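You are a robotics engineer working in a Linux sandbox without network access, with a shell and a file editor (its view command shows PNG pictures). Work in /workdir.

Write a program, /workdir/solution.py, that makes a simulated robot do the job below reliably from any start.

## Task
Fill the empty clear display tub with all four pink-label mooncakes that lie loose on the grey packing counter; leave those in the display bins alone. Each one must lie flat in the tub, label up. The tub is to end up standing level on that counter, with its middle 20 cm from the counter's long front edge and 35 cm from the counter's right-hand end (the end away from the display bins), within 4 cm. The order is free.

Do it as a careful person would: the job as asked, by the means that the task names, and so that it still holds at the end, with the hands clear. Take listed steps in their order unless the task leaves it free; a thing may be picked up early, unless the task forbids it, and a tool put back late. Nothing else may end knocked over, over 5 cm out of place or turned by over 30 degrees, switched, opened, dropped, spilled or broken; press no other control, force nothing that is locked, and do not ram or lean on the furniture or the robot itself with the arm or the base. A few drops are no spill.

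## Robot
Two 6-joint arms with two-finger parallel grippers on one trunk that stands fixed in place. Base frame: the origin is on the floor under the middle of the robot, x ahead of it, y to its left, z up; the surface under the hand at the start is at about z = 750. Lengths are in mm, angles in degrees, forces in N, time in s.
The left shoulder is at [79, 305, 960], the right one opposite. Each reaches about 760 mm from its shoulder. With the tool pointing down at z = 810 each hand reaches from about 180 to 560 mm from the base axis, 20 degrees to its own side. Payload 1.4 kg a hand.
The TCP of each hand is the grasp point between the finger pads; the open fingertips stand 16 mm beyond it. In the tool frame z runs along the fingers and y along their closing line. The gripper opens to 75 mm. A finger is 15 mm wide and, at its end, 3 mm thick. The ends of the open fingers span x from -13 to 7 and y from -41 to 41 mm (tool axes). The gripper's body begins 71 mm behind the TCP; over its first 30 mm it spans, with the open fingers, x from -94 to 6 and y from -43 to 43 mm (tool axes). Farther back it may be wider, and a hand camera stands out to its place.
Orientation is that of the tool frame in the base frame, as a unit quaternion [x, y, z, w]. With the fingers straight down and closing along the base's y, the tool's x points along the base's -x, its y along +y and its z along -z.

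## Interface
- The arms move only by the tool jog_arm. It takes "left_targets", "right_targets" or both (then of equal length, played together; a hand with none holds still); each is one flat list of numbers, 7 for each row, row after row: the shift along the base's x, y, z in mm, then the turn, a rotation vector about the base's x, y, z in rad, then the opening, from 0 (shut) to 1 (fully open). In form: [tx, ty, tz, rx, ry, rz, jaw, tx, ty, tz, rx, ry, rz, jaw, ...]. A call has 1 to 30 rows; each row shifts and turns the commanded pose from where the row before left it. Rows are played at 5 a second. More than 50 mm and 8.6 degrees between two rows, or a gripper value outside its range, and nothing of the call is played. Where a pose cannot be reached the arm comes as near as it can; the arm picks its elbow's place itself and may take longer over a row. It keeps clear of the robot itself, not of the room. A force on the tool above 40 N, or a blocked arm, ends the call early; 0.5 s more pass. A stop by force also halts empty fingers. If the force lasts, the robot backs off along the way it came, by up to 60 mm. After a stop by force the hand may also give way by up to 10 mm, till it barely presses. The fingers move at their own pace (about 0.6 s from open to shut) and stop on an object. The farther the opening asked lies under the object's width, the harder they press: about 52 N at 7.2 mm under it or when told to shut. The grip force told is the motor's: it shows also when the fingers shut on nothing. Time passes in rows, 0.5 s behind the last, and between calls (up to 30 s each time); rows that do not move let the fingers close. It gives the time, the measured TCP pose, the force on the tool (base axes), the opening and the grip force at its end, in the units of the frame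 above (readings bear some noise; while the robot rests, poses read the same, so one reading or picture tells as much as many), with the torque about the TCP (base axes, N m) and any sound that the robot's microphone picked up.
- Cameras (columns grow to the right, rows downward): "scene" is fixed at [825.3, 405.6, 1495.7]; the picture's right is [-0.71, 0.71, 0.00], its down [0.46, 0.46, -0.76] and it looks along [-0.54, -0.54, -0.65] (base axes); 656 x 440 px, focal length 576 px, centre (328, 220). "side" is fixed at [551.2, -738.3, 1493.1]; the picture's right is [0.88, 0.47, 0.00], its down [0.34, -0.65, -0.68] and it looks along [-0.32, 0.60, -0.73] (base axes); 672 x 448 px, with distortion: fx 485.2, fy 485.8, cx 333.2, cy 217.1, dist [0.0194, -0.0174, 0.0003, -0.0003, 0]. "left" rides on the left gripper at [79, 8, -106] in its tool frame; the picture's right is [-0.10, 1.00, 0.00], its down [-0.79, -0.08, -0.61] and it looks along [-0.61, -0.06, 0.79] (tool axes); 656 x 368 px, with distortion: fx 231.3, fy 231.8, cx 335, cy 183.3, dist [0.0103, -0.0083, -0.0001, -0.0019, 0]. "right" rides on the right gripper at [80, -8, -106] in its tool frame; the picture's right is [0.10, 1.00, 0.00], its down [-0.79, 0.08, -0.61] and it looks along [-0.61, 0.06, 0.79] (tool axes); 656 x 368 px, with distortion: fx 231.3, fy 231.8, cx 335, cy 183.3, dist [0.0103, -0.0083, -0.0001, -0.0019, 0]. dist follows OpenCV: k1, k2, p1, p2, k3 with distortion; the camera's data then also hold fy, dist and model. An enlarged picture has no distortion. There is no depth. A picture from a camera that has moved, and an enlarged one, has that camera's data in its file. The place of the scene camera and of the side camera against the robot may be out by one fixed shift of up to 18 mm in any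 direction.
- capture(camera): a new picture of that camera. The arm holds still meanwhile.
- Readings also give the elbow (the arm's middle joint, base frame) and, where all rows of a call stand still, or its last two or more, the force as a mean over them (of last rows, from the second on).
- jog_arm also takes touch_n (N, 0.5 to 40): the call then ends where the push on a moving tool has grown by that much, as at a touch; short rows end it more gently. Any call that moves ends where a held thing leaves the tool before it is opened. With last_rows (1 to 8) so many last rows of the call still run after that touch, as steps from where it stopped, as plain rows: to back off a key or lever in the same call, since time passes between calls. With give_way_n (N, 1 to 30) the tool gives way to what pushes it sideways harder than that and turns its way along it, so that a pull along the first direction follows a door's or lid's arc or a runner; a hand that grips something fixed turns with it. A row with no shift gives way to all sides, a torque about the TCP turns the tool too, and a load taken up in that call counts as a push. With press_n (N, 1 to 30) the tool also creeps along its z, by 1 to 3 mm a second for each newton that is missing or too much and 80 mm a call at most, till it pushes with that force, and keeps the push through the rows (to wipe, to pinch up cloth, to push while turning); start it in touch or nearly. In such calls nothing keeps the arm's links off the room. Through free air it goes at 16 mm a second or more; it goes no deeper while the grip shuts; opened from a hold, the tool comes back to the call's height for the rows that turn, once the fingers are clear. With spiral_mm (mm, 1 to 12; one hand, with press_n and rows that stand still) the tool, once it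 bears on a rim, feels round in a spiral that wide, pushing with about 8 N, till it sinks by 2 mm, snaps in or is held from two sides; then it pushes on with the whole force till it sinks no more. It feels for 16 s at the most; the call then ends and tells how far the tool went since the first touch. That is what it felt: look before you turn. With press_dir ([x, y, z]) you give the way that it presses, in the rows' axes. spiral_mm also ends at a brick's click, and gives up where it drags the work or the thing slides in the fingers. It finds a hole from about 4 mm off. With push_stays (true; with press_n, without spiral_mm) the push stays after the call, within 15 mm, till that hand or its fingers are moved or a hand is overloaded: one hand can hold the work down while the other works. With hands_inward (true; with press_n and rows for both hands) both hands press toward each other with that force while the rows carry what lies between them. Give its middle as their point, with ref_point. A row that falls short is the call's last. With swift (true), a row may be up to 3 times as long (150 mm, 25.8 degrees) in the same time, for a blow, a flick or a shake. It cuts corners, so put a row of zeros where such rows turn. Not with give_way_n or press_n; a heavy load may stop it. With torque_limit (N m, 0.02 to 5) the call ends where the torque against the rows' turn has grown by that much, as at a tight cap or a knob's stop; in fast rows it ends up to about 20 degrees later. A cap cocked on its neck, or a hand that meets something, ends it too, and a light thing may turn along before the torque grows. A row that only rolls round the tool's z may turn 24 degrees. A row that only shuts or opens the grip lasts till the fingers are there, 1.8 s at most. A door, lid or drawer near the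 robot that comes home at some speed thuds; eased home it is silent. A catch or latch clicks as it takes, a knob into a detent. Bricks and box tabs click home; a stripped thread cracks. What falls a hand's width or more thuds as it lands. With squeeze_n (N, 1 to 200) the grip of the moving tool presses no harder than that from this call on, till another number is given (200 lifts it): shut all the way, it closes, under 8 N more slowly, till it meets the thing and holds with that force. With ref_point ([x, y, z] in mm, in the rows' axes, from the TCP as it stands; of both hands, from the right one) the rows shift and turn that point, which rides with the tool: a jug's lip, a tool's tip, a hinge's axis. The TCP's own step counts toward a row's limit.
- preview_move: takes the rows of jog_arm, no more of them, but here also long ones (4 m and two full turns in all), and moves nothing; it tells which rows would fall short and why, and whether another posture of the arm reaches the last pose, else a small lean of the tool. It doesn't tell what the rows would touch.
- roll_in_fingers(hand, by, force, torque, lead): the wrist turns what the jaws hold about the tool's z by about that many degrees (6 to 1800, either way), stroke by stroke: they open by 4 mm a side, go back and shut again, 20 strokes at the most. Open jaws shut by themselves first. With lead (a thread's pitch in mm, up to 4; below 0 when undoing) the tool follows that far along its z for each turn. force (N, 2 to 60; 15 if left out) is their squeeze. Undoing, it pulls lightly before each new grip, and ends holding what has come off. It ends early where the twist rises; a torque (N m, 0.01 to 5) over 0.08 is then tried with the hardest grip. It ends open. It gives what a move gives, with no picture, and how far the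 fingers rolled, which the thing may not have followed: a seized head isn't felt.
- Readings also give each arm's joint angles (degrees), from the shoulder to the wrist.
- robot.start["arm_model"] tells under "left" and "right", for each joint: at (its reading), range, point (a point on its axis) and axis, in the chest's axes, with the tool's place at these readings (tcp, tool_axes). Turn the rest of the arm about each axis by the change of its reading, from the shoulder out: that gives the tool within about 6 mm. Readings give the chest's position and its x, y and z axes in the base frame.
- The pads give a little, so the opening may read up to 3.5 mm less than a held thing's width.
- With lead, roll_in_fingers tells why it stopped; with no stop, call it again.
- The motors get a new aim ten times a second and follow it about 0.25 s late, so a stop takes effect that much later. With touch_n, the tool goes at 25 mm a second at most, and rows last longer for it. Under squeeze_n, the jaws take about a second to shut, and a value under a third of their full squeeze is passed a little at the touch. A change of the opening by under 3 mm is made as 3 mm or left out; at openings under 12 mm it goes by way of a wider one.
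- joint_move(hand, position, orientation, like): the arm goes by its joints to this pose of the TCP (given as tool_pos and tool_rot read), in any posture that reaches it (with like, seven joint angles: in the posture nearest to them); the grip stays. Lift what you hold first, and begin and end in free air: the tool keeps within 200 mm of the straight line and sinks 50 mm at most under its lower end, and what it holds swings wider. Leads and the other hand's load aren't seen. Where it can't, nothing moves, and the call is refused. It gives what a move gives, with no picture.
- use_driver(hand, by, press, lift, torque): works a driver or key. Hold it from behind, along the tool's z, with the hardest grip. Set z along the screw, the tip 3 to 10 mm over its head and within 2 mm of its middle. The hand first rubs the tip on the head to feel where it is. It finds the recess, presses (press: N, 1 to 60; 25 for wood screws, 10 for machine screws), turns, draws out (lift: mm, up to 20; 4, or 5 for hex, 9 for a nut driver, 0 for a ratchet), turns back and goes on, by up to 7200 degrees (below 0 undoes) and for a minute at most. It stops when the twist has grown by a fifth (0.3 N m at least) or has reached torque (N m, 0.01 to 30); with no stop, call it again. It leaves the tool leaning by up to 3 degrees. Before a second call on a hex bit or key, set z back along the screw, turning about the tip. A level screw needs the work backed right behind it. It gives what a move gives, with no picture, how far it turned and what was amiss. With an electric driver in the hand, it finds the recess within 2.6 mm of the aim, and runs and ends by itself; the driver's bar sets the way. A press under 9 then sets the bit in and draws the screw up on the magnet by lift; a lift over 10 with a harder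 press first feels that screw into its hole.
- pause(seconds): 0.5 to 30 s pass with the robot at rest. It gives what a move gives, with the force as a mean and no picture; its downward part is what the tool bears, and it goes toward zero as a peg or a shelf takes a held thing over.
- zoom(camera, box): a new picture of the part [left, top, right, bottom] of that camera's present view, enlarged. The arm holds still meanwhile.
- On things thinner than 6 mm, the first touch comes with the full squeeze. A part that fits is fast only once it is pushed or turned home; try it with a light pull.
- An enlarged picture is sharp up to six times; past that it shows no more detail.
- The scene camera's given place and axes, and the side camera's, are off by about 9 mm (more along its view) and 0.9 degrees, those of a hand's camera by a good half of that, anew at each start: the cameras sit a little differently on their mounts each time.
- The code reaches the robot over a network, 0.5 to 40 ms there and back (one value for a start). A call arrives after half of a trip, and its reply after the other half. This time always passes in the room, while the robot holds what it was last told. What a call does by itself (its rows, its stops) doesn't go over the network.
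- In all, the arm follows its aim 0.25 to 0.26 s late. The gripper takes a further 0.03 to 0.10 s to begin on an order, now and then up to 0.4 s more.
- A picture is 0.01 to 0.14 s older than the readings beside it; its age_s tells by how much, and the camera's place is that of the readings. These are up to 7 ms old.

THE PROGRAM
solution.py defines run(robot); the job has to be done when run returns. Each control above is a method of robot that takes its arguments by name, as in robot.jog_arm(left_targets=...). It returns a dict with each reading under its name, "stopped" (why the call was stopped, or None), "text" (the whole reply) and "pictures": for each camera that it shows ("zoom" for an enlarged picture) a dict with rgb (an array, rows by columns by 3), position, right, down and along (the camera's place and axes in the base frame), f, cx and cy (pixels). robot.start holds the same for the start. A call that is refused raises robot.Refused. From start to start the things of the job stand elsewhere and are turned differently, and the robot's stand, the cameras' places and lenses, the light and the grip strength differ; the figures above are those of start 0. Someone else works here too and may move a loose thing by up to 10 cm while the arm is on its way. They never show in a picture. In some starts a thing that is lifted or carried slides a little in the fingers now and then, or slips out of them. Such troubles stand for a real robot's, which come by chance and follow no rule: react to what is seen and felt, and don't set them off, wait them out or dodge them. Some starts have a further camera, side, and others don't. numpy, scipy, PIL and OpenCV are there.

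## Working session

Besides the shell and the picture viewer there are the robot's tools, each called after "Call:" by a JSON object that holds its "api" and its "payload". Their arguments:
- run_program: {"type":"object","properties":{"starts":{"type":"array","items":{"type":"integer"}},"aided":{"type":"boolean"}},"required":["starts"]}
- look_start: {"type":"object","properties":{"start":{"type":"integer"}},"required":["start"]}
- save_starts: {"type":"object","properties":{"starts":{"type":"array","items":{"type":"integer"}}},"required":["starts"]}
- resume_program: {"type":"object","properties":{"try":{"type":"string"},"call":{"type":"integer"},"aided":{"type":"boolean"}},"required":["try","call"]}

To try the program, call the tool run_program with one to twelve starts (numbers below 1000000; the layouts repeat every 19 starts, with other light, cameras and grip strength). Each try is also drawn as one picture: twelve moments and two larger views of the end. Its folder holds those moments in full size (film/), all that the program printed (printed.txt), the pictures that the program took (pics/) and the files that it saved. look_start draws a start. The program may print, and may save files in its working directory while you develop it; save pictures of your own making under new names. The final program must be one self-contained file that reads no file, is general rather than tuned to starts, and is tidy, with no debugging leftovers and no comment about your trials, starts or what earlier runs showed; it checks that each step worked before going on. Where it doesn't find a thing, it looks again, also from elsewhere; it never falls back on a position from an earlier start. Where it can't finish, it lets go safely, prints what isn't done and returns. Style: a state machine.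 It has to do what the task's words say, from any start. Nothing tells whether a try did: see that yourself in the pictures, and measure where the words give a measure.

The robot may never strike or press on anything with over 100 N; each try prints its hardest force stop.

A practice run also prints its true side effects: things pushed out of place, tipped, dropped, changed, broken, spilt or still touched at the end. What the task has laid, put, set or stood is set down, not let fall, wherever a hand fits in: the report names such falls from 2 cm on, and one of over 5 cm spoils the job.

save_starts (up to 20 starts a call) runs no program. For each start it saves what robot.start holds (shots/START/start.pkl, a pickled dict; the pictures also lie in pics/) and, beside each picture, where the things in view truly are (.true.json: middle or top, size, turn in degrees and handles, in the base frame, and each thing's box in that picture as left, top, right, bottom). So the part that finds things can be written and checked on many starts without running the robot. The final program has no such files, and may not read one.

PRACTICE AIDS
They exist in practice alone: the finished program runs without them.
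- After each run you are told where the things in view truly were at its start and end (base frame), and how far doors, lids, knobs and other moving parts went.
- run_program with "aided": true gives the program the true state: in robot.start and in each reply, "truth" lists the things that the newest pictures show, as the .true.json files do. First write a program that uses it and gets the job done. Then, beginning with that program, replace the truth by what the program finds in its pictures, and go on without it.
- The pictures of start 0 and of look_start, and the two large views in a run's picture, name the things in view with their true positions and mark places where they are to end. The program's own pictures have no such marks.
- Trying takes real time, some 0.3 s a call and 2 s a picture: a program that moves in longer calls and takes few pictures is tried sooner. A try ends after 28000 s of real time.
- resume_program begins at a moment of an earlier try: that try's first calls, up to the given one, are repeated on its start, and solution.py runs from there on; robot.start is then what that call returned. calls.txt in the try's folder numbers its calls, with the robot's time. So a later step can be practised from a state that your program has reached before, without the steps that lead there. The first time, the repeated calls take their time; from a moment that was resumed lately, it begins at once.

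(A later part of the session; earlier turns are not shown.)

```bash
cd /workdir && cat dev/p3_plan.py
```

```text
# ---------------------------------------------------------------- choosing poses

TRAVEL_Z = TOP + 155.0          # the hands and their loads pass over all that stands near
CLUTTER_HEIGHT = 120.0          # assumed for things that are neither cake nor tub
GRIP_HEIGHT = 19.0              # of the TCP above a cake's underside
MOST_ASKEW = 15.0               # a cake is longer than the fingers open, so they take its long sides
TILTS = np.arange(0.0, 56.0, 5.0)
SWING_STEP = 6.0
SWINGS = np.arange(-96.0, 97.0, SWING_STEP)
SLOTS = np.array([(x, y) for x in (50, 62, 74, 88) for y in (42, 49, 56, 66)], float)     # in a quarter of the tub
TURN_COST, RELAY_COST, BARRED = 7.0, 30.0, 1000.0


def hand_outline(opening):
    """Points on the fingers, their racks and the camera, in the tool's axes."""
    points = []
    for z, front, thickness in [(16, -6, 3), (4, -17, 4.5), (-10, -31, 7.5), (-22, -43, 13.5),
                                (-33, -55, 20.5), (-50, -100, 29.5), (-68, -100, 29.5)]:
        side = opening / 2 + thickness
        if z <= -50:
            side = max(side, 50.0)
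            points += [(x, y, z) for x in (front, 7) for y in np.linspace(15 - side, side - 15, 8)]
        points += [(x, y, z) for x in np.linspace(front, 7, 2 + (7 - front) // 15) for y in (-side, side)]
    points += [(86 + x, y, z - 128) for x, z in 15 * COMPASS[::4] for y in np.linspace(-28, 28, 5)]
    return np.array(points + [(x, 0, -120) for x in (10, 25, 40, 55)], float)


OPEN_HAND, SHUT_HAND = hand_outline(OPENING), hand_outline(0.0)
CAMERA_PLACE = np.array([80.0, 0.0, -106.0])


def forward(yaw):
    return np.stack([np.cos(np.radians(yaw)), np.sin(np.radians(yaw))], -1)


def wrapper_reach(angle):
    """How far a wrapper reaches from its middle, at that angle to its length."""
    return np.abs(forward(angle)) @ WRAP_HALF


def wrapper_gap(a, b):
    """The room between two cakes' wrappers, negative where they overlap."""
    return np.max([np.abs(forward(axis) @ (a.xy - b.xy)) - wrapper_reach(a.yaw - axis) - wrapper_reach(b.yaw - axis)
                   for axis in np.broadcast_arrays(a.yaw, a.yaw + 90, b.yaw, b.yaw + 90)], axis=0)


@dataclass
class Surroundings:
    """What a hand has to keep clear of."""
    tub: Frame
    cakes: list
    failed: list        # poses at which a grip or a release has failed
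    clutter: np.ndarray = field(default_factory=lambda: np.zeros((0, 2)))

    def without(self, *cakes):
        return replace(self, cakes=[c for c in self.cakes if all(c is not cake for cake in cakes)])

    def in_tub(self, xy):
        return box_distance(self.tub, RIM_HALF, xy) < 0

    def gaps(self, points):
        """How far points are from the tub's walls, from each cake and from the clutter."""
        plan, z = points[..., :2], points[..., 2]
        columns = [(np.abs(box_distance(self.tub, RIM_HALF - 2, plan)) - 2, RIM_Z + 2)]
        columns += [(box_distance(c, WRAP_HALF - 6, plan), c.base + CAKE_HEIGHT) for c in self.cakes]
        if len(self.clutter):
            columns.append((cKDTree(self.clutter).query(plan)[0], TOP + CLUTTER_HEIGHT))
        return [np.hypot(np.maximum(gap, 0), np.maximum(z - top, 0)) for gap, top in columns]

    def room_in_quarter(self, cake):
        """How far a cake in the tub stays from its two middle lines and from its two nearer walls."""
        place = np.abs(self.tub.local(cake.xy))
        reach = np.stack([wrapper_reach(cake.yaw - self.tub.yaw + turn) for turn in (0, 90)], -1)
        return place - reach, RIM_HALF - 5 - place - reach


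def robot_gaps(points):
    """How far points are from the beam that bears the arms, and from the arms' feet on it."""
    beam = np.hypot(np.maximum(box_distance(BEAM, BEAM_HALF, points), 0), np.maximum(points[..., 2] - BEAM_TOP, 0))
    return [beam - 8] + [np.linalg.norm(points[..., :2] - base, axis=-1) - 65 for base in BASES.values()]


def entry_way(around, xy, yaw, tilt):
    """From a pose at a place back to where the hand comes in: along the fingers, but upright in the tub."""
    if around.in_tub(xy):
        return 85.0 * UP
    return 36.0 * at_height(-np.tan(np.radians(np.minimum(tilt, 35.0)))[..., None] * forward(yaw), 1.0)


def grip_position(xy, base, yaw, tilt):
    """Where the TCP is when the pads are beside the middle of a cake."""
    short = 3.0 + 6.0 * np.sin(np.radians(tilt))
    lift = np.maximum(tilt - 40.0, 0.0) / 5
    return at_height(xy - short[..., None] * forward(yaw), base + GRIP_HEIGHT) + lift[..., None] * UP


def grip_pose(hand, cake, yaw, tilt):
    """The pose for a grip, leaning farther than asked if the cake is not to be reached otherwise."""
    tilts = np.arange(tilt, max(tilt, TILTS[-1]) + 0.5)
    positions = grip_position(cake.xy, cake.base, yaw, tilts)
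    _, reach_left = joint_angles(hand, positions, orientation(yaw, tilts))
    least = int(np.argmax(np.minimum(reach_left, 0.0)))
    return Pose(positions[least], yaw, tilts[least])


def over(hand, pose):
    """The pose at travel height from which a hand comes down to the given one."""
    outward = pose.xyz[:2] - BASES[hand]
    reach = np.linalg.norm(outward)
    back = np.clip(reach - 400, 0, 45) * outward / reach
    return Pose(at_height(pose.xyz[:2] - back, TRAVEL_Z), pose.yaw, pose.tilt)


def slack_cost(slack):
    return BARRED * (slack < -12) + 4 * np.clip(3 - slack, 0, None) + 8 * np.clip(1 - slack / 35, 0, 1) ** 2


def gap_cost(gap):
    return 12 * np.clip(1 - gap / 28, 0, 1) ** 2 + 10 * np.clip(9 - gap, 0, None)


def room_cost(positions, rotations, outline, around):
    """Rate poses by the room that is left round the hand."""
    points = positions[:, None] + outline @ rotations.transpose(0, 2, 1)
    floor = points[:, outline[:, 2] < -40, 2] - TOP + 4
    return sum(gap_cost(gap.min(1)) for gap in around.gaps(points) + robot_gaps(points) + [floor])


@dataclass
class Options:
    """The ways in which a hand can be at a cake's place: a cost for each tilt and yaw."""
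    xy: np.ndarray
    base: float
    yaws: np.ndarray
    costs: np.ndarray

    def best(self, tilt_costs=0.0):
        """The least cost, with these further costs for the tilts, and its pose."""
        costs = self.costs + np.reshape(tilt_costs, (-1, 1))
        row, column = np.unravel_index(costs.argmin(), costs.shape)
        yaw, tilt = self.yaws[column], TILTS[row]
        return costs[row, column], Pose(grip_position(self.xy, self.base, yaw, tilt), yaw, tilt)


def pose_grid(hand, xy, favoured_yaw=0.0):
    """The yaws to be tried at a place; then the yaw, tilt and awkwardness of each pose of the grid."""
    yaws = heading(xy - BASES[hand]) + SWINGS
    yaws += wrap(favoured_yaw - yaws[0], SWING_STEP)
    swing, tilt = (grid.ravel() for grid in np.meshgrid(SWINGS, TILTS))
    return yaws, np.tile(yaws, len(TILTS)), tilt, (swing / 90) ** 2 + (tilt / 40) ** 2


def hand_options(hand, xy, base, around, favoured_yaw=0.0):
    """Rate the poses at a cake's place by the room left to the joints and round the hand."""
    yaws, yaw, tilt, costs = pose_grid(hand, xy, favoured_yaw)
    positions, rotations = grip_position(xy, base, yaw, tilt), orientation(yaw, tilt)
    costs += slack_cost(np.minimum(joint_slack(hand, positions, rotations),
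                                   joint_slack(hand, positions + entry_way(around, xy, yaw, tilt), rotations)))
    costs += room_cost(positions, rotations, OPEN_HAND, around)
    for pose in around.failed:
        if distance(pose.xyz, xy) < 35:
            costs += 6 * (np.abs(wrap(yaw - pose.yaw)) < 25)
    return Options(xy, base, yaws, costs.reshape(len(TILTS), -1))


def pick_options(hand, cake, around):
    """As hand_options, with the cost of a grip askew or else of turning the cake first."""
    options = hand_options(hand, cake.xy, cake.base, around.without(cake), cake.yaw)
    askew = np.abs(wrap(options.yaws - cake.yaw, 180))
    options.costs += np.where(askew < MOST_ASKEW, (askew / 12) ** 2 * (1.6 + TILTS[:, None] / 20),
                              TURN_COST + askew / 30)
    return options


def place_options(hand, xy, around):
    """As hand_options; in the tub a cake is to keep to its quarter, and clear of the others."""
    if not around.in_tub(xy):
        return hand_options(hand, xy, TOP, around)
    options = hand_options(hand, xy, TUB_FLOOR, around)
    laid = Frame(xy, options.yaws)
    to_middle, to_wall = around.room_in_quarter(laid)
    options.costs += np.sum((np.clip(13 - to_middle, 0, None) / 4) ** 2 + (np.clip(14 - to_wall, 0, None) / 3) ** 2, 1)
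    for cake in around.cakes:
        if around.in_tub(cake.xy):
            gap = wrapper_gap(laid, cake)
            options.costs += (np.clip(26 - gap, 0, None) / 5) ** 2 + BARRED * (gap < 4)
    return options


def tub_options(hand, around):
    """For each quarter of the tub, the options at the places in it."""
    quarters = [around.tub.world(SLOTS * signs) for signs in SQUARE]
    return [[place_options(hand, xy, around) for xy in spots if all(distance(xy, c.xy) > 64 for c in around.cakes)]
            for spots in quarters]


def tipping_cost(change):
    """A held cake tips by as much as the hand's tilt changes."""
    return (change / 9) ** 2 + BARRED * (np.abs(change) > 26)


def transfer(pick, place):
    """The cost of the best way from a pick to a place, and the pose for the pick."""
    return pick.best(np.min(place.costs.min(1) + tipping_cost(TILTS[:, None] - TILTS), axis=1))


def stroke_way(angle, end):
    """The way of a fingertip that pushes one end of a cake round by that angle, in the cake's frame."""
    pivot, lever, side = np.array([-11.0, 0.0]), 37.0, -np.sign(angle)
    arc = [turn2(a) @ (lever, 36 * side) for a in np.linspace(0, angle, 2 + int(abs(angle) / 22))]
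    return end * (pivot + [(lever, 60 * side), *arc, turn2(angle) @ (lever, 48 * side)])


def stroke_positions(cake, way, yaw, tilt):
    return [grip_position(xy, cake.base + 3, yaw, tilt) for xy in cake.world(way)]


def plan_stroke(hand, cake, turn, around):
    """How the shut fingers best turn a cake by that much, or by half of it: cost, way and pose over the cake."""
    yaws, yaw, tilt, awkward = pose_grid(hand, cake.xy)
    rotations, around = orientation(yaw, tilt), around.without(cake)
    hover = grip_position(cake.xy, cake.base, yaw, tilt) + entry_way(around, cake.xy, yaw, tilt)
    awkward += room_cost(hover, rotations, OPEN_HAND, around) + slack_cost(joint_slack(hand, hover, rotations))
    strokes = []
    for angle in (turn, turn / 2, turn - np.sign(turn) * 180):
        for way in (stroke_way(angle, 1), stroke_way(angle, -1)):
            costs = [room_cost(positions, rotations, SHUT_HAND, around) + slack_cost(joint_slack(hand, positions, rotations))
                     for positions in stroke_positions(cake, way, yaw, tilt)]
            costs = awkward + np.max(costs, axis=0) + (angle / 60) ** 2 + abs(wrap(turn - angle, 180)) / 3
            cost, pose = Options(cake.xy, cake.base, yaws, costs.reshape(len(TILTS), -1)).best()
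            strokes.append((cost, way, pose))
    return min(strokes, key=lambda stroke: stroke[0])


def relay_spots(around, counter):
    """Free places on the counter, those that both hands reach best first."""
    spots = counter.world(np.dstack(np.meshgrid(np.arange(100, 300, 30), np.arange(100, 1200, 30))).reshape(-1, 2))
    spots = spots[(np.min(around.gaps(at_height(spots, TOP)), axis=0) > 90) & ~around.in_tub(spots)]
    return spots[np.argsort(np.max([np.linalg.norm(spots - base, axis=1) for base in BASES.values()], axis=0))]


def choose_move(loose, around):
    """Share the tub's quarters out among the loose cakes.

    Gives the cake to take first, the hand, and its place in the tub; or None for the place
    if it has to be fetched nearer first.  Gives None if no cake is within reach.
    """
    quarters = {hand: tub_options(hand, around.without(*loose)) for hand in HANDS}
    table, efforts = [], []
    for cake in loose:
        picks = {hand: pick_options(hand, cake, around) for hand in HANDS}
        nearer = min(HANDS, key=lambda hand: picks[hand].costs.min())
        efforts.append(picks[nearer].costs.min())
        table.append([min([(transfer(picks[hand], place)[0], hand, place.xy)
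                           for hand in HANDS for place in quarters[hand][quarter]]
                          + [(efforts[-1] + RELAY_COST, nearer, None)], key=lambda way: way[0])
                      for quarter in range(4)])
    rows, columns = linear_sum_assignment([[way[0] for way in row] for row in table])
    first, quarter = min(zip(rows, columns), key=lambda pair: efforts[pair[0]])
    cost, hand, xy = table[first][quarter]
    return (loose[first], hand, xy) if cost < BARRED else None


def look_pose(hand, xy, span=330.0):
    """A pose from which the hand's camera sees a place from about that far, clear of the fingers."""
    yaw = np.clip(heading(xy - BASES[hand]), -75, 75)
    poses = []
    for tilt in np.arange(0.0, 51.0, 5.0):
        camera = at_height(xy, TOP) - span * orientation(yaw, tilt + 24)[:, 2]
        xyz = camera - orientation(yaw, tilt) @ CAMERA_PLACE
        poses.append(Pose(at_height(xyz, max(xyz[2], TRAVEL_Z)), yaw, tilt))
    slack = joint_slack(hand, np.array([p.xyz for p in poses]), orientation(yaw, [p.tilt for p in poses]))
    return poses[int(np.argmax(np.minimum(slack, 12)))]
```

```bash
cd /workdir && cat dev/p1_vision.py
```

```text
# ---------------------------------------------------------------- pictures

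class View:
    """A picture with its camera.  A hand's camera errs by a turn about the TCP (pivot)."""

    def __init__(self, picture, pivot=None):
        self.rgb = picture["rgb"]
        self.size = np.array(self.rgb.shape[1::-1])
        self.place = np.array(picture["position"], float)
        axes = np.array([picture["right"], picture["down"], picture["along"]], float)
        self.axes = Rotation.from_matrix(axes).as_matrix()
        self.focal = np.array([picture["f"], picture.get("fy", picture["f"])])
        self.centre = np.array([picture["cx"], picture["cy"]]) - 0.5
        self.dist = np.array(picture.get("dist", np.zeros(5)), float)
        self.on_hand = pivot is not None
        self.pivot = np.array(pivot, float) if self.on_hand else self.place.copy()
        self.tilt_doubt, self.height_doubt = (3.5, 5.0) if self.on_hand else (0.7, 10.0)
        self._classify_colours()

    def _classify_colours(self):
        image = self.rgb.astype(np.float32)
        hsv = cv2.cvtColor(image, cv2.COLOR_RGB2HSV)
        pale = (hsv[..., 1] < 0.35) & (hsv[..., 2] >= np.median(hsv[..., 2]))
        self.balanced = image / np.median(image[pale], axis=0)
        hue, sat, self.value = cv2.split(cv2.cvtColor(self.balanced, cv2.COLOR_RGB2HSV))
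        hue = wrap(hue)
        self.pink = (hue > -58) & (hue < -13) & (sat > 0.28) & (self.value > 0.45)
        self.crust = (hue > 14) & (hue < 40) & (sat > 0.38) & (self.value > 0.3)
        self.veiled = ((hue > -58) & (hue < -13) | (hue > 10) & (hue < 48)) & (sat > 0.2) & (self.value > 0.2)
        self.warm = (hue > -58) & (hue < 40) & (sat > 0.36) & (self.value > 0.2) | self.pink
        dark = ((self.value < 0.47) & (sat < 0.36) | (self.value < 0.2)).astype(np.uint8)
        dark = cv2.morphologyEx(dark, cv2.MORPH_OPEN, np.ones((5, 5), np.uint8))
        self.robot = grow(dark, 3)
        labels = cv2.connectedComponents(dark)[1]
        self.own_hand = grow(np.isin(labels, labels[-1][dark[-1] > 0]), 5)
        self.own_hand[:int(0.35 * len(dark))] = False

    def corrected(self, turn=(0, 0, 0), shift=(0, 0, 0)):
        """The same picture with the camera turned about its pivot and shifted."""
        view = copy.copy(self)
        rotation = turn3(turn)
        view.place = self.pivot + rotation @ (self.place - self.pivot) + shift
        view.pivot = self.pivot + shift
        view.axes = self.axes @ rotation.T
        return view

    def project(self, points):
        v = (np.asarray(points, float) - self.place) @ self.axes.T
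        x, y = (v[..., i] / np.maximum(v[..., 2], 1.0) for i in (0, 1))
        k1, k2, p1, p2, _ = self.dist
        r2 = np.minimum(x * x + y * y, 4.0)
        gain = 1 + k1 * r2 + k2 * r2 * r2
        xy = np.clip(x * y, -2.0, 2.0)
        bent = np.stack([x * gain + 2 * p1 * xy + p2 * (r2 + 2 * np.minimum(x * x, 4.0)),
                         y * gain + 2 * p2 * xy + p1 * (r2 + 2 * np.minimum(y * y, 4.0))], -1)
        return bent * self.focal + self.centre

    def sights(self, pixels):
        """Lines of sight in the camera's axes, scaled to depth 1."""
        flat = (np.asarray(pixels, float).reshape(-1, 1, 2) - self.centre) / self.focal
        flat = cv2.undistortPoints(flat, np.eye(3), self.dist).reshape(-1, 2)
        return at_height(flat, 1.0)

    def meet(self, sights, z):
        """Where lines of sight meet the level z; very far off for those that do not."""
        rays = sights @ self.axes
        return self.place[:2] + rays[:, :2] * ((self.place[2] - z) / np.maximum(-rays[:, 2:], 1e-3))

    def shows(self, pixels, margin=2):
        return np.all((pixels >= margin) & (pixels <= self.size - 1 - margin), axis=-1)

    def sample(self, image, pixels):
        index = np.clip(np.rint(pixels), 0, self.size - 1).astype(int)
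        return image[index[..., 1], index[..., 0]]


def remap(image, pixels):
    pixels = np.asarray(pixels, np.float32)
    return cv2.remap(image, pixels[..., 0], pixels[..., 1], cv2.INTER_LINEAR,
                     borderMode=cv2.BORDER_REPLICATE)


def grow(mask, radius):
    kernel = cv2.getStructuringElement(cv2.MORPH_ELLIPSE, (2 * radius + 1,) * 2)
    return cv2.dilate(mask.astype(np.uint8), kernel) > 0


def blobs(mask, least):
    """The pixels (column, row) of each connected patch of at least that many."""
    count, labels, stats, _ = cv2.connectedComponentsWithStats(mask.astype(np.uint8))
    return [np.argwhere(labels == i)[:, ::-1] for i in range(1, count) if stats[i, 4] >= least]


# ---------------------------------------------------------------- finding the tub

def bright_lines(view):
    """Pixels on the crests of thin pale lines, with the lines' direction and contrast."""
    grey = view.balanced.min(2)
    grid = np.dstack(np.meshgrid(*map(np.arange, view.size))).astype(np.float32)
    found = []
    for sigma in (1.0, 2.0, 4.0) if view.on_hand else (1.0,):
        smooth = cv2.GaussianBlur(grey, (0, 0), sigma)
        wide = cv2.GaussianBlur(grey, (0, 0), 1.4 * sigma)
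        xx, xy, yy = (cv2.Sobel(wide, cv2.CV_32F, 2 - i, i) for i in range(3))
        angle = 0.5 * np.arctan2(2 * xy, xx - yy)
        along = np.dstack([np.cos(angle), np.sin(angle)])
        across = np.dstack([-along[..., 1], along[..., 0]])
        before, after = remap(smooth, grid - across), remap(smooth, grid + across)
        flank = np.maximum(*(remap(smooth, grid + k * sigma * across) for k in (-3, 3)))
        contrast = (smooth - flank) / np.maximum(smooth, 0.5)
        crest = (smooth > before) & (smooth >= after) & (contrast > 0.025) & (smooth > 0.55)
        crest &= ~grow(view.warm, 1)
        offset = 0.5 * (after - before)[crest] / (2 * smooth - before - after)[crest]
        found.append((grid[crest] + offset[:, None] * across[crest], along[crest], contrast[crest]))
    return [np.concatenate(part) for part in zip(*found)]


def rim_samples():
    """Points along the rim's straight parts, their directions and their side's number."""
    points, tangents, sides = [], [], []
    for side, (axis, sign) in enumerate([(0, 1), (0, -1), (1, 1), (1, -1)]):
        for s in np.arange(-RIM_HALF[axis] + 10, RIM_HALF[axis] - 9, 6.0):
            points.append(np.roll([s, sign * RIM_HALF[1 - axis]], axis))
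            tangents.append(np.roll([1.0, 0.0], axis))
            sides.append(side)
    return np.array(points), np.array(tangents), np.array(sides)


RIM_POINTS, RIM_TANGENTS, RIM_SIDES = rim_samples()


def rim_guesses(view, lines, centre, span, yaws):
    """The best few (x, y, yaw, camera tilt x, camera tilt y, camera height) of a coarse search."""
    pixels, along, contrast = lines
    starts, ends = view.sights(pixels), view.sights(pixels + along)
    weight = np.minimum(contrast / 0.08, 1.0).astype(np.float32)
    order = np.argsort(weight)
    starts, ends, weight = starts[order], ends[order], weight[order]
    cell = 5.0
    steps = np.rint(RIM_HALF / cell).astype(int)
    half = int(span / cell + steps[0])
    tilts = np.arange(-6.0, 6.1, 2.0) if view.on_hand else [0.0]
    guesses = []
    for tilt in [(a, b) for a in tilts for b in tilts]:
        tilted = view.corrected((*tilt, 0))
        points = tilted.meet(starts, RIM_Z)
        delta = tilted.meet(ends, RIM_Z) - points
        direction = np.degrees(np.arctan2(delta[:, 1], delta[:, 0]))
        for yaw in yaws:
            frame = Frame(centre, yaw)
            index = np.rint(frame.local(points) / cell).astype(int) + half
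            inside = np.all((index >= 0) & (index <= 2 * half), axis=1)
            score = 0
            for axis in (0, 1):
                use = inside & (np.abs(wrap(direction - yaw - 90 * axis, 180)) < 14)
                votes = np.zeros((2 * half + 1,) * 2, np.float32)
                votes[index[use, axis], index[use, 1 - axis]] = weight[use]
                votes = cv2.dilate(votes, np.ones((2, 3), np.uint8))
                votes = cv2.boxFilter(votes, -1, (1, 2 * int(steps[axis]) + 1), normalize=False)
                votes = np.roll(votes, steps[1 - axis], 1) + np.roll(votes, -steps[1 - axis], 1)
                score = score + (votes.T if axis else votes)
            edge = int(steps[0])
            score = score[edge:-edge, edge:-edge]
            best = np.array(np.unravel_index(np.argmax(score), score.shape))
            xy = frame.world((best + edge - half) * cell)
            guesses.append((score.max() - 0.1 * np.dot(tilt, tilt), np.r_[xy, yaw, tilt, 0.0]))
    guesses.sort(key=lambda guess: -guess[0])
    chosen = []
    for _, guess in guesses:
        if all(distance(guess, other) > 20 or abs(wrap(guess[2] - other[2], 180)) > 8
               for other in chosen):
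            chosen.append(guess)
            if len(chosen) == 5:
                break
    return chosen


def fit_rim(view, lines, tree, state, centre, leeway):
    """Pull a guess onto the lines; gives its score, the length seen of each side and the state.

    What the picture leaves open is settled by the tub being within about leeway of the centre.
    """
    pixels, along, contrast = lines
    likely = np.r_[centre, state[2], 0.0, 0.0, 0.0]
    doubt = np.array([leeway, leeway, np.inf, view.tilt_doubt, view.tilt_doubt, view.height_doubt])
    hidden = grow(view.warm, 2) | view.robot

    def drawn(x, offset=0.0):
        points = Frame(x[:2], x[2]).world(RIM_POINTS + offset * RIM_TANGENTS)
        return view.corrected((x[3], x[4], 0), (0, 0, x[5])).project(at_height(points, RIM_Z))

    for gate in (12.0, 7.0, 4.0, 2.5, 1.5):
        model = drawn(state)
        tangent = drawn(state, 1.0) - model
        scale = np.linalg.norm(tangent, axis=1) + 1e-9
        tangent /= scale[:, None]
        normal = tangent[:, ::-1] * [1, -1]
        reach = gate * np.clip(scale, 0.7, 2.0)
        _, near = tree.query(model, 16)
        gap = pixels[near] - model[:, None]
        off = np.abs(np.einsum("nkc,nc->nk", gap, normal))
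        fits = ((np.abs(np.einsum("nkc,nc->nk", along[near], tangent)) > 0.95)
                & (off < reach[:, None]) & (np.linalg.norm(gap, axis=2) < reach[:, None] + 1.5))
        merit = fits * np.minimum(contrast[near] / 0.08, 1.0) * (1 - 0.5 * off / reach[:, None])
        matched = (merit.max(1) > 0) & view.shows(model)
        if matched.sum() < 15:
            return -np.inf, np.zeros(4), state
        target = pixels[near[np.arange(len(near)), merit.argmax(1)]][matched]
        weight = 0.7 * merit.max(1)[matched] / np.clip(scale[matched], 1.0, 2.0)

        def misfit(x):
            error = np.sum((drawn(x)[matched] - target) * normal[matched], axis=1) * weight
            return np.r_[np.sign(error) * np.sqrt(2 * np.hypot(1, error) - 2), (x - likely) / doubt]

        state = least_squares(misfit, state, x_scale=[3, 3, 1, 1, 1, 3], max_nfev=12).x
    missing = view.shows(model, 6) & ~matched & ~view.sample(hidden, model)
    score = merit.max(1)[matched].sum() - 0.5 * missing.sum() - 0.5 * np.sum(((state - likely) / doubt) ** 2)
    return score, 6.0 * np.bincount(RIM_SIDES[matched], minlength=4), state


@dataclass
class TubSight:
    tub: Frame
    view: View          # with the camera's tilt and height corrected by the rim
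    sides: np.ndarray   # the length seen of each side
    score: float


def find_tub(view, expected=None, span=170.0):
    """Find the tub by its pale rim: within span of the expected frame if one is given, else anywhere."""
    lines = bright_lines(view)
    if len(lines[0]) < 50:
        return None
    if expected is None:
        centre, span, yaws = np.array([450.0, -50.0]), 585.0, np.arange(0, 180, 3.0)
    else:
        centre, yaws = expected.xy, expected.yaw + np.arange(-4, 5) * min(span / 20, 3.0)
    tree = cKDTree(lines[0])
    fits = [fit_rim(view, lines, tree, guess, centre, span / 4)
            for guess in rim_guesses(view, lines, centre, span, yaws)]
    score, sides, state = max((fit for fit in fits if distance(fit[2], centre) < span + 10),
                              key=lambda fit: fit[0], default=(0, None, None))
    if score < 25 or min(sides[:2].max(), sides[2:].max()) < 50:
        return None
    corrected = view.corrected((state[3], state[4], 0), (0, 0, state[5]))
    yaw = state[2] if expected is None else expected.yaw + wrap(state[2] - expected.yaw, 180)
    return TubSight(Frame(state[:2], yaw), corrected, sides, score)


# ---------------------------------------------------------------- finding the cakes

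@dataclass
class Cake(Frame):
    """A mooncake; yaw points from its middle to its label."""
    base: float = TOP       # height of its underside
    label: float = 1.0      # share of the label that shows
    misfit: float = 0.0     # how far its outline is from that of a cake lying flat
    doubt: float = 0.0      # how far its place may be off
    whole: bool = True      # nothing hides a part of it

    @property
    def label_up(self):
        return self.label > 0.2

    @property
    def middle(self):
        return at_height(self.xy, self.base + CAKE_HEIGHT / 2)


COMPASS = np.array([turn2(a)[:, 0] for a in np.arange(0, 360, 15.0)])
SQUARE = np.array([[1, 1], [1, -1], [-1, -1], [-1, 1]])


def cake_outline(cake):
    """Points whose hull is the coloured part of a cake."""
    parts = [at_height(cake.xy + radius * COMPASS, cake.base + z) for radius, z in CAKE_RINGS]
    if cake.label:
        parts.append(at_height(cake.world(SQUARE * LABEL_HALF + [LABEL_SHIFT, 0]), cake.base + LABEL_HEIGHT))
    return np.concatenate(parts)


def plan_shape(view, pixels, z):
    """Middle, area, long direction and slenderness of a patch's hull laid onto a level."""
    hull = cv2.convexHull(np.asarray(pixels, np.int32))[:, 0]
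    plan = view.meet(view.sights((hull[:, None] + 0.4 * SQUARE).reshape(-1, 2)), z)
    origin = plan.mean(0)
    m = cv2.moments(cv2.convexHull((plan - origin).astype(np.float32)))
    area = max(m["m00"], 1e-6)
    spread = np.array([m["mu20"] - m["mu02"], 2 * m["mu11"]])
    return (origin + np.array([m["m10"], m["m01"]]) / area, area, heading(spread) / 2,
            np.linalg.norm(spread) / max(m["mu20"] + m["mu02"], 1e-6))


def fit_outline(view, pixels, hidden, cake, base, leeway):
    """Move a cake until its outline fits that of the pixels, wherever it is not hidden."""
    ray = cake.middle - view.place
    scale = view.focal[0] / max(ray @ view.axes[2], 40.0)
    reach = pixels @ COMPASS.T
    extent, tips = reach.max(0), pixels[reach.argmax(0)]
    free = view.shows(tips) & ~view.sample(hidden, tips)
    if free.sum() < 10 or scale < 0.25:
        return None

    def misfit(x):
        outline = view.project(cake_outline(replace(cake, xy=x[:2], base=x[2])))
        error = ((outline @ COMPASS.T).max(0) + x[3] - extent)[free]
        return np.r_[error / (0.6 + 0.6 * scale), (x[2] - base) / leeway, (x[3] - 0.4) / 0.4]

    fit = least_squares(misfit, np.r_[cake.xy, cake.base, 0.4], loss="soft_l1")
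    cake = replace(cake, xy=fit.x[:2], base=fit.x[2], whole=bool(free.sum() > 20),
                   misfit=float(np.sqrt(np.sum(fit.fun ** 2) / free.sum())))
    slant = np.linalg.norm(ray) / max(-ray[2], 0.3 * np.linalg.norm(ray))
    cake.doubt = (1 + cake.misfit) * slant / scale * (1 if cake.whole else 2)
    return cake


def fit_cake(view, pixels, base, leeway):
    """Fit a lying cake to a patch; None if the patch is something else."""
    cake = Cake(view.meet(view.sights(pixels.mean(0)), base + 12)[0], 0.0, base, label=0.0)
    label = pixels[view.sample(view.pink, pixels)]
    for _ in range(2):
        if len(label) >= max(8, 0.02 * len(pixels)):
            middle, area, direction, slender = plan_shape(view, label, cake.base + LABEL_HEIGHT)
            cake.label = area / (4 * LABEL_HALF.prod())
            cake.yaw = heading(middle - cake.xy)
            if slender > 0.4 and 0.6 < cake.label < 1.6:
                cake.yaw += wrap(direction + 90 - cake.yaw, 180)
        cake = fit_outline(view, pixels, view.robot, cake, base, leeway)
        if cake is None:
            return None
    return cake if cake.misfit < (4.0 if cake.label else 1.6) else None


def follow_cake(view, known):
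    """Fit a cake that is known to lie about there, in a view from close by; None if it does not."""
    patches = blobs(cake_mask(view), 1)
    scale = view.focal[0] / np.linalg.norm(known.middle - view.place)
    cake = known
    for margin in (18, 10, 4):
        gate = np.zeros(view.pink.shape, np.uint8)
        cv2.fillConvexPoly(gate, cv2.convexHull(np.rint(view.project(cake_outline(cake))).astype(np.int32)), 1)
        area = gate.sum()
        gate = grow(gate, int(margin * scale))
        own = [patch[inside] for patch in patches
               if (inside := view.sample(gate, patch)).mean() > 0.5 or inside.sum() > 0.5 * area]
        if sum(map(len, own)) < 0.3 * area:
            return None
        pixels = np.concatenate(own)
        cake = fit_outline(view, pixels, view.robot | grow(~gate, 2), cake, known.base, 7.0)
        if cake is None:
            return None
    if cake.misfit > 4.0:
        return None
    # Seen from the side, the wrapper's ends veil the cake, so its size says little about its distance.
    sight = (cake.middle - view.place) / np.linalg.norm(cake.middle - view.place)
    unsure = sight * (sight @ (cake.middle - known.middle)) * np.clip(1 + 2 * sight[2], 0, 0.7)
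    return replace(cake, xy=cake.xy - unsure[:2], base=cake.base - unsure[2])


def split_patch(view, patch, base):
    """Share a patch out among its labels, as cakes close together can run into one."""
    alone = np.zeros(view.pink.shape, bool)
    alone[patch[:, 1], patch[:, 0]] = True
    plan = view.meet(view.sights(patch), base + 15)
    seeds = []
    for label in blobs(grow(alone & view.pink, 1), 20):
        middle, area, _, _ = plan_shape(view, label, base + LABEL_HEIGHT)
        if area > 2 * LABEL_HALF.prod() and all(distance(middle, seed) > 38 for seed in seeds):
            seeds.append(middle)
    if len(seeds) < 2:
        return [patch]
    for _ in range(6):
        owner = cKDTree(seeds).query(plan)[1]
        seeds = [plan[owner == i].mean(0) for i in np.unique(owner)]
    return [patch[owner == i] for i in np.unique(owner)]


def cake_mask(view):
    """Crust and label colour, with the paler parts beside it that the wrapper veils."""
    def solid(mask):
        return cv2.morphologyEx(mask.astype(np.uint8), cv2.MORPH_OPEN, np.ones((3, 3), np.uint8)) > 0

    vivid = solid(view.warm) & (view.pink | view.crust)
    return solid(view.veiled | view.warm & grow(vivid, 2)) & grow(vivid, 20 if view.on_hand else 2)


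def cake_patches(view):
    mask = cake_mask(view)
    for patch in blobs(grow(mask, 2), 80):
        patch = patch[view.sample(mask, patch)]
        crust, pink, warm = (view.sample(colour, patch).mean() for colour in (view.crust, view.pink, view.warm))
        if crust > 0.12 and crust + pink > 0.7 * warm:
            yield patch


def find_cakes(view, base=TOP, leeway=2.0):
    """All that looks like a mooncake whose underside is within about leeway of that height."""
    cakes = [fit_cake(view, part, base, leeway)
             for patch in cake_patches(view) for part in split_patch(view, patch, base)]
    return [cake for cake in cakes if cake is not None]


# ---------------------------------------------------------------- the fingers, the counter

def camera_shift(views, position, rotation, opening):
    """How a hand's camera sits off its given place (tool axes), by where its fingertips show.

    The views are from different places; the last one is of the given pose of the tool.
    """
    view = views[-1]
    tips = position + np.array([[7.0, side * (opening / 2 + 1.3), 16.0] for side in (-1, 1)]) @ rotation.T
    light = cv2.GaussianBlur(np.max([v.value for v in views], axis=0), (0, 0), 0.7)
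    seen = []
    for column, row in np.rint(view.project(tips)).astype(int):
        window = light[row - 35:row + 50, column - 35:column + 35]
        level = 0.65 * np.percentile(window, 5) + 0.35 * np.percentile(window, 70)
        fingers = [b for b in blobs(window < level, 40) if b[:, 1].max() == len(window) - 1]
        if not fingers:
            return None
        finger = max(fingers, key=len)
        top = finger[:, 1].min()
        if top < 2:
            return None
        seen.append([column - 35 + finger[finger[:, 1] <= top + 2, 0].mean(), row - 35 + top - 1.0])
    fit = least_squares(lambda x: (view.corrected(shift=x).project(tips) - seen).ravel(), np.zeros(3))
    return fit.x @ rotation if np.abs(fit.fun).max() < 3 and np.abs(fit.x).max() < 25 else None


def plan_picture(view, points):
    """What the view shows at points of the counter's top: colours, and which are not hidden."""
    pixels = view.project(at_height(points, TOP))
    shown = view.shows(pixels)
    if view.on_hand:
        shown &= ~view.sample(view.own_hand, pixels)
    return remap(cv2.GaussianBlur(view.balanced, (0, 0), 0.8), pixels), shown


def tint(colours, reference):
    """How far colours differ from a reference, brightness aside."""
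    ratio = np.log(np.maximum(colours, 0.02) / reference)
    return ratio.max(-1) - ratio.min(-1)


def find_counter(view, spot):
    """The counter's front edge and right-hand end, from its black strip in front of a spot on it.

    Gives a frame on the front edge, x into the counter and y along the edge to the left,
    and whether its origin is the corner; None if the strip does not show.
    """
    xs, ys = np.arange(-450, 0, 2.0), np.arange(-1000, 500, 3.0)
    ring, shown = plan_picture(view, spot + np.arange(20, 220, 10)[:, None, None] * COMPASS)
    if shown.sum() < 20:
        return None
    reference = np.median(ring[shown], axis=0)

    def strip_marks(frame):
        colours, shown = plan_picture(view, frame.world(np.dstack(np.meshgrid(xs, ys))))
        light = colours.mean(2) / reference.mean()
        top = (light > 0.55) & (tint(colours, reference) < 0.14) & shown
        marks = (light < 0.5 * np.roll(light, -7, 1)) & shown & np.roll(top, -7, 1) & np.roll(top, -11, 1)
        return marks, light, shown

    def best_line(yaws):
        counts = [strip_marks(Frame(spot, yaw))[0].sum(0) for yaw in yaws]
        counts = cv2.blur(np.array(counts, np.float32), (5, 1))
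        row, column = np.unravel_index(np.argmax(counts), counts.shape)
        return yaws[row], column

    yaw, _ = best_line(np.arange(-14, 14.1, 2.0))
    yaw, column = best_line(yaw + np.arange(-1.5, 1.6, 0.25))
    marks, light, shown = strip_marks(Frame(spot, yaw))
    if not 6 <= column < len(xs) - 16:
        return None
    on_strip = marks[:, column - 2:column + 3].any(1)
    if on_strip.sum() < 45:
        return None
    profile = np.median(light[on_strip, column:column + 12], axis=0)
    inner = np.interp((profile[0] + profile[-1]) / 2, np.maximum.accumulate(profile), xs[column:column + 12])
    runs = np.flatnonzero(np.convolve(on_strip, np.ones(6), "valid") == 6)
    if not len(runs):
        return None
    end = runs[0]
    beyond = slice(max(end - 12, 0), max(end - 2, 0))
    is_corner = bool(end > 12 and shown[beyond, column:column + 12].all()
                     and np.median(light[beyond, column]) > 0.35)
    return Frame(Frame(spot, yaw).world([inner - STRIP, ys[end] - 1.5]), yaw), is_corner


def find_clutter(view, tub, cakes):
    """Places on the counter's level where a hand's camera shows outlines of other things."""
    smooth = np.log(cv2.GaussianBlur(view.balanced, (0, 0), 1.5) + 0.1)
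    slope = np.hypot(*(cv2.Sobel(smooth, cv2.CV_32F, 1 - i, i) for i in (0, 1))).max(2) / 8
    edges = ((slope > 0.028) & ~grow(view.own_hand, 4)).astype(np.uint8)
    patches = blobs(edges, 40)
    if not patches:
        return np.zeros((0, 2))
    sights = view.sights(np.concatenate(patches)[::3])
    known = np.zeros(len(sights), bool)
    for share in np.linspace(0, 1, 4):
        known |= box_distance(tub, RIM_HALF, view.meet(sights, TOP + share * (RIM_Z - TOP))) < 35
        for cake in cakes:
            known |= np.linalg.norm(view.meet(sights, TOP + share * CAKE_HEIGHT) - cake.xy, axis=1) < 58
    return np.unique(np.rint(view.meet(sights[~known], TOP) / 5), axis=0) * 5
```

```bash
cd /workdir && cat dev/p9_debug.py dev/ed.py dev/x_lib.py; cat dev/s_end.py; ls runs | tail -30
```

```text
# ================= practice harness
import pickle as _pk
np.set_printoptions(precision=1, suppress=True, linewidth=220)
_LOG = []
_F = open('dbg.txt', 'w') if __name__ != 'solution' or __import__('os').getcwd() != '/workdir' else None
_print = print
def dbg(*a): _print(*a, file=_F, flush=True)
def print(*a): _print(str(a[0])[:70]); dbg(*a)
class _R:
    def __init__(s, r):
        s.r = r; s.start = r.start; s.Refused = r.Refused; s.truth = {}; s.n = 0; s.last = r.start; s.state = ''
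        s.note(r.start)
    def note(s, d):
        if d.get('truth'): s.truth = d['truth']
    def jog_arm(s, **k):
        d = s.r.jog_arm(**k); s.n += 1; s.last = d
        h = 'left' if 'left_targets' in k else 'right'
        if d['stopped']: dbg('   STOP', s.n, d['stopped'][:150], d[h + '_tool_pos'], d[h + '_contact_force'])
        _LOG.append(dict(kind='jog', n=s.n, state=s.state, hand=h, args={a: b for a, b in k.items()}, reply={a: b for a, b in d.items() if a != 'pictures'}))
        return d
    def capture(s, **k):
        d = s.r.capture(**k); s.n += 1; s.note(d)
        c = k['camera']; p = dict(d['pictures'][c]); p['rgb'] = cv2.imencode('.png', p['rgb'])[1]
        _LOG.append(dict(kind='cap', n=s.n, state=s.state, camera=c, picture=p, truth=d.get('truth'), last={a: b for a, b in s.last.items() if a not in ('pictures', 'arm_model')},
                         shift=_J.arms[c].camera_shift.copy() if c in HANDS else None, tub=_J.map.tub if _J.map else None))
        _LOG[-1]['keys'] = list(d); _LOG[-1]['slot'] = _J.slot
        _LOG[-1]['tub'] = _LOG[-1]['tub'] and (_LOG[-1]['tub'].xy.copy(), _LOG[-1]['tub'].yaw)
        return d
    def __getattr__(s, a): return getattr(s.r, a)
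def _true(name, xy):
    ts = [t for t in (_J.robot.truth or []) if t['name'] == name and 'centre' in t]
    return np.array(min(ts, key=lambda t: distance(t['centre'], xy))['centre']) if ts else None
def _fc(c):
    t = _true('mooncake', c.xy)
    return f"{c.xy} y{wrap(c.yaw):.0f} b{c.base:.1f} l{c.label:.2f} m{c.misfit:.1f}" + ('' if t is None else f" err{c.xy - t[:2]}")
def _wrap_state(name):
    f = getattr(Job, name)
    def g(self):
        self.robot.state = name
        nxt = f(self); a = self.arm; o = ''
        if name in ('survey', 'search_cakes'):
            t = _true('clear display tub', self.map.tub.xy)
            o = f"tub {self.map.tub.xy} {self.map.tub.yaw:.1f} true {t} counter {self.counter.xy} {self.counter.yaw:.1f}" + ''.join('\n      ' + _fc(c) + ('' if self.lies_well(c) or not self.map.in_tub(c.xy) else ' BAD') for c in self.map.cakes)
        if name == 'prepare': o = str([x.camera_shift for x in self.arms.values()])
        if name == 'choose' and nxt == self.inspect: o = f"{a.hand} {self.cake.xy} -> {self.slot}"
        if name == 'inspect':
            d = np.linalg.norm(self.nearby.clutter - self.cake.xy, axis=1)
            o = f"{_fc(self.cake)} pick {self.pick.yaw:.0f}/{self.pick.tilt:.0f} clutter {np.sum(d < 150)} nearest {d.min() if len(d) else 0:.0f}"
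        if name == 'reach': o = f"{_fc(self.cake)} pick {self.pick.yaw:.0f}/{self.pick.tilt:.0f}"
        if name in ('inspect', 'reach') and self.stroke is not None: o += f" STROKE {self.stroke[0]} {self.stroke[-1]}"
        if name == 'turn': o = f"{a.position}"
        if name == 'grip': o = f"off {a.position - self.pick.xyz} z {a.position[2]} w {a.width}"
        if name in ('carry', 'aim'): o = f"slot {self.slot} {self.place.yaw:.0f}/{self.place.tilt:.0f} w {a.width} tub {self.map.tub.xy} {self.map.tub.yaw:.1f}"
        if name == 'set_down': o = f"z {a.position[2]} off {a.position - self.place.xyz}"
        if name in ('measure', 'take_tub', 'slide_tub'): o = f"shift {self.tub_shift} tub {self.map.tub.xy} {self.map.tub.yaw:.1f} true {_true('clear display tub', self.map.tub.xy)} counter {self.counter.xy} {self.counter.yaw:.1f} w {a.width}"
        dbg(f"[{self.robot.n} {self.robot.last['clock']:.0f}s] {name} {o}")
        return nxt
    g.__name__ = name
    setattr(Job, name, g)
for _n in 'prepare survey search_cakes choose inspect reach turn grip carry aim set_down measure take_tub slide_tub finish recover'.split():
    _wrap_state(_n)
_follow = Job.follow
def _f2(self, way):
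    r = _follow(self, way); dbg(f"      follow {r} {_fc(self.cake)} t{self.pick.tilt:.0f}"); return r
Job.follow = _f2
_twm = Job.tub_stays
def _t2(self):
    r = _twm(self)
    if not r: dbg(f"      TUB {r} {self.map.tub.xy} true {_true('clear display tub', self.map.tub.xy)}")
    return r
Job.tub_stays = _t2
def run(robot):
    global _J
    _J = Job(_R(robot))
    try: _J.run()
    finally: _pk.dump(_LOG, open('log.pkl', 'wb'))
def sub(path, old, new):
    s=open(path).read(); assert s.count(old)==1,(path,old[:60],s.count(old)); open(path,'w').write(s.replace(old,new))
def between(path, a, b, new):
    s=open(path).read(); assert s.count(a)==1,(path,a,s.count(a)); i=s.index(a); j=s.index(b,i) if b else len(s); open(path,'w').write(s[:i]+new+s[j:])
P0,P1,P2,P3,P4,P9=(f'/workdir/dev/{f}.py' for f in('p0_head','p1_vision','p2_arm','p3_plan','p4_job','p9_debug'))


def x_truth(robot, cam, xy):
    d = robot.capture(camera=cam)
    t = [t for t in d['truth'] if t['name'] == 'mooncake']
    c = min(t, key=lambda t: distance(t['centre'], xy))
    if 'corners' in c:
        k = np.array(c['corners']); e = [k[1] - k[0] + k[2] - k[3], k[2] - k[1] + k[3] - k[0]]
        e.sort(key=np.linalg.norm); n = np.cross(*e); n /= np.linalg.norm(n)
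        return np.array(c['centre']), heading(e[1]), np.degrees(np.arccos(abs(n[2])))
    return np.array(c['centre']), c['yaw'], c['tilt']

def x_see(arm, xy):
    return min(find_cakes(arm.look(), TOP, 4.0), key=lambda c: distance(c.xy, xy))

def x_pick(arm, xy, yaw0, tilt, askew):
    arm.grip(OPENING, 4.0)
    arm.move(Pose(at_height(xy - 0.8 * tilt * forward(yaw0), 860), yaw0, tilt), within=8)
    cake = x_see(arm, xy)
    yaw = yaw0 + wrap(cake.yaw + askew - yaw0, 180)
    way = 36.0 * at_height(-np.tan(np.radians(min(tilt, 35.0))) * forward(yaw), 1.0)
    pick = grip_pose(arm.hand, cake, yaw, tilt)
    arm.move(pick.moved(way), within=4, step=25.0)
    cake = follow_cake(arm.look(), cake)
    pick = grip_pose(arm.hand, cake, yaw, tilt)
    arm.move(pick.moved(way * 26 / way[2]), within=3.5, step=14.0)
    arm.descend(pick.moved(way * 2 / way[2]), 12.0)
    arm.glide(pick, 14.0)
    arm.grip(0.0, 4.0)
    return pick
exec(open('/workdir/dev/lib.py').read())
def rect_gap(a,b):
    A=Frame(np.array(a['centre'][:2]),a['yaw']); B=Frame(np.array(b['centre'][:2]),b['yaw'])
    s=np.linspace(0,1,20)[:,None]; c=SQUARE*WRAP_HALF
    pts=np.concatenate([c[i]*(1-s)+c[(i+1)%4]*s for i in range(4)])
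    return min(box_distance(A,WRAP_HALF,B.world(pts)).min(),box_distance(B,WRAP_HALF,A.world(pts)).min())
for d in sorted(glob.glob('/workdir/runs/*/log.pkl')):
    r=int(d.split('/')[-2][:3])
    if r<int(sys.argv[1]): continue
    L=pickle.load(open(d,'rb'))
    E=[e for e in L if e['kind']=='cap' and e.get('truth') and len(truths(e,'mooncake'))==4 and truths(e,'clear display tub')]
    if not E: continue
    e=E[-1]; T=truths(e,'clear display tub')[0]; F=Frame(np.array(T['centre'][:2]),T['yaw']); C=truths(e,'mooncake')
    print(d.split('/')[-2],e['n'],e['state'])
    for c in C:
        print('   ',F.local(c['centre']),'yaw %.0f'%wrap(c['yaw']-T['yaw'],180),'tilt',c['tilt'],c['foot_top_z'],'gap %.0f'%min(rect_gap(c,o) for o in C if o is not c),'wall %.0f'%(-box_distance(F,RIM_HALF,Frame(np.array(c['centre'][:2]),c['yaw']).world(SQUARE*WRAP_HALF)).max()))
011_start8
011_start9
012_start9
013_start11
013_start12
013_start13
013_start2
013_start5
013_start9
014_start12
015_start12
016_start12
017_start10
017_start12
017_start14
017_start16
017_start6
017_start9
018_start114
018_start115
018_start116
018_start117
018_start118
018_start119
018_start121
018_start122
018_start15
018_start17
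018_start18
018_start4
```

```bash
cd /workdir && grep -n -B6 -A6 "held up" runs/018_start18/dbg.txt | head -60; cat dev/v_calls.py; cat dev/lib.py
```

```text
10-[18 28s] reach [575.7 258.1] y147 b759.2 l1.21 m0.4 err[-1.3 -0.9] pick -27/25
11-      follow [-0.2  1.6 -4.7] [574.2 259. ] y147 b757.0 l1.21 m0.6 err[-2.8 -0. ] t25
12-      follow [ 0.3  0.4 -1.1] [575.6 260.3] y147 b756.2 l1.21 m0.6 err[-1.4  1.3] t25
13-[25 35s] grip off [-1.  -0.4  0.2] z 775.4 w 55.2
14-[28 44s] carry slot [ 392.6 -110.4] -6/25 w 55.2 tub [339.5 -57.3] 86.8
15-[32 46s] aim slot [ 393.8 -130.9] -6/25 w 55.2 tub [338.8 -79.9] 88.9
16:set_down: the hand is held up on its way down
17-[54 78s] recover 
18-[59 86s] survey tub [339.3 -57.1] 86.8 true [343. -71. 787.] counter [ 176.8 -670.2] -0.3
19-      [368.2 290.5] y-95 b750.6 l1.03 m0.4 err[-1.8 16.5]
20-      [ 284.5 -306.6] y156 b750.6 l1.06 m0.5 err[-5.5 12.4]
21-      [582.7 275.2] y136 b750.8 l0.89 m1.0 err[-0.3 14.2]
22-      [238.2 221.7] y-17 b750.7 l1.15 m0.5 err[-3.8 15.7]
exec(open('/workdir/dev/lib.py').read())
r,a,b=sys.argv[1],int(sys.argv[2]),int(sys.argv[3]); ims=[]
for e in load(r):
    if a<=e['n']<=b:
        if e['kind']=='jog':
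            h=e['hand'];d=e['reply'];rows=np.array(e['args'][h+'_targets']).reshape(-1,7)
            print(e['n'],e['state'][:7],h[0],len(rows),'d',rows[:,:3].sum(0),'j%.1f'%rows[-1,6],'->',np.array(d[h+'_tool_pos']),'F',np.array(d[h+'_contact_force']),'w',d[h+'_width'],d[h+'_gripper_force'],(d['stopped'] or '')[:16],(d['stopped'] or '')[30:52],' '.join(l for l in d['text'].split('\n') if 'sound' in l or 'heard' in l))
        else:
            print(e['n'],e['state'][:7],'cap',e['camera'],[(t['centre'],t.get('top_z')) for t in truths(e,'mooncake') if distance(t['centre'],e['last'].get(e['camera']+'_tool_pos',t['centre']))<130] if len(sys.argv)>4 else '')
            ims.append(tag(view_of(e).rgb.copy(),f"{e['n']} {e['state']}"))
if ims: sheet(ims[:12],3 if len(ims)>4 else 2,scale=0.7 if len(ims)>4 else 1)
import pickle,sys,glob,re
exec(''.join(open(f'/workdir/dev/{f}.py').read() for f in('p0_head','p1_vision','p2_arm','p3_plan','p4_job')))
np.set_printoptions(precision=1,suppress=True,linewidth=200)
def rundir(r): r=str(r).split(':'); return glob.glob(f'/workdir/runs/{int(r[0]):03d}_start'+(r[1] if len(r)>1 else '*'))[0]
def load(r): return pickle.load(open(rundir(r)+'/log.pkl','rb'))
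def view_of(e):
    p=dict(e['picture']); p['rgb']=cv2.imdecode(p['rgb'],1); c=e['camera']
    if c not in HANDS: return View(p)
    v=View(p,e['last'][c+'_tool_pos']); v.place+=Rotation.from_quat(e['last'][c+'_tool_rot']).as_matrix()@e['shift']; return v
def truths(e,name): return [t for t in (e['truth'] or []) if t['name']==name and 'centre' in t]
def draw_cake(im,v,k,col=(0,255,0)):
    h=cv2.convexHull(np.rint(v.project(cake_outline(k))*16).astype(np.int32)); cv2.polylines(im,[h],True,col,1,cv2.LINE_AA,4)
def draw_tub(im,v,t,col=(0,255,255)):
    for p in v.project(at_height(t.world(RIM_POINTS),RIM_Z)):
        if v.shows(p): cv2.circle(im,tuple(np.rint(p).astype(int)),1,col,-1)
def sheet(ims,cols,path='/workdir/tmp/a.png',scale=1):
    h=max(i.shape[0] for i in ims); w=max(i.shape[1] for i in ims); rows=-(-len(ims)//cols)
    o=np.zeros((rows*h,cols*w,3),np.uint8)
    for n,i in enumerate(ims): o[n//cols*h:n//cols*h+i.shape[0],n%cols*w:n%cols*w+i.shape[1]]=i
    if scale!=1: o=cv2.resize(o,None,fx=scale,fy=scale,interpolation=cv2.INTER_AREA if scale<1 else cv2.INTER_CUBIC)
    cv2.imwrite(path,o[...,::-1])
def tag(im,s): cv2.putText(im,s,(3,14),0,0.5,(0,0,255),1,cv2.LINE_AA); return im
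```

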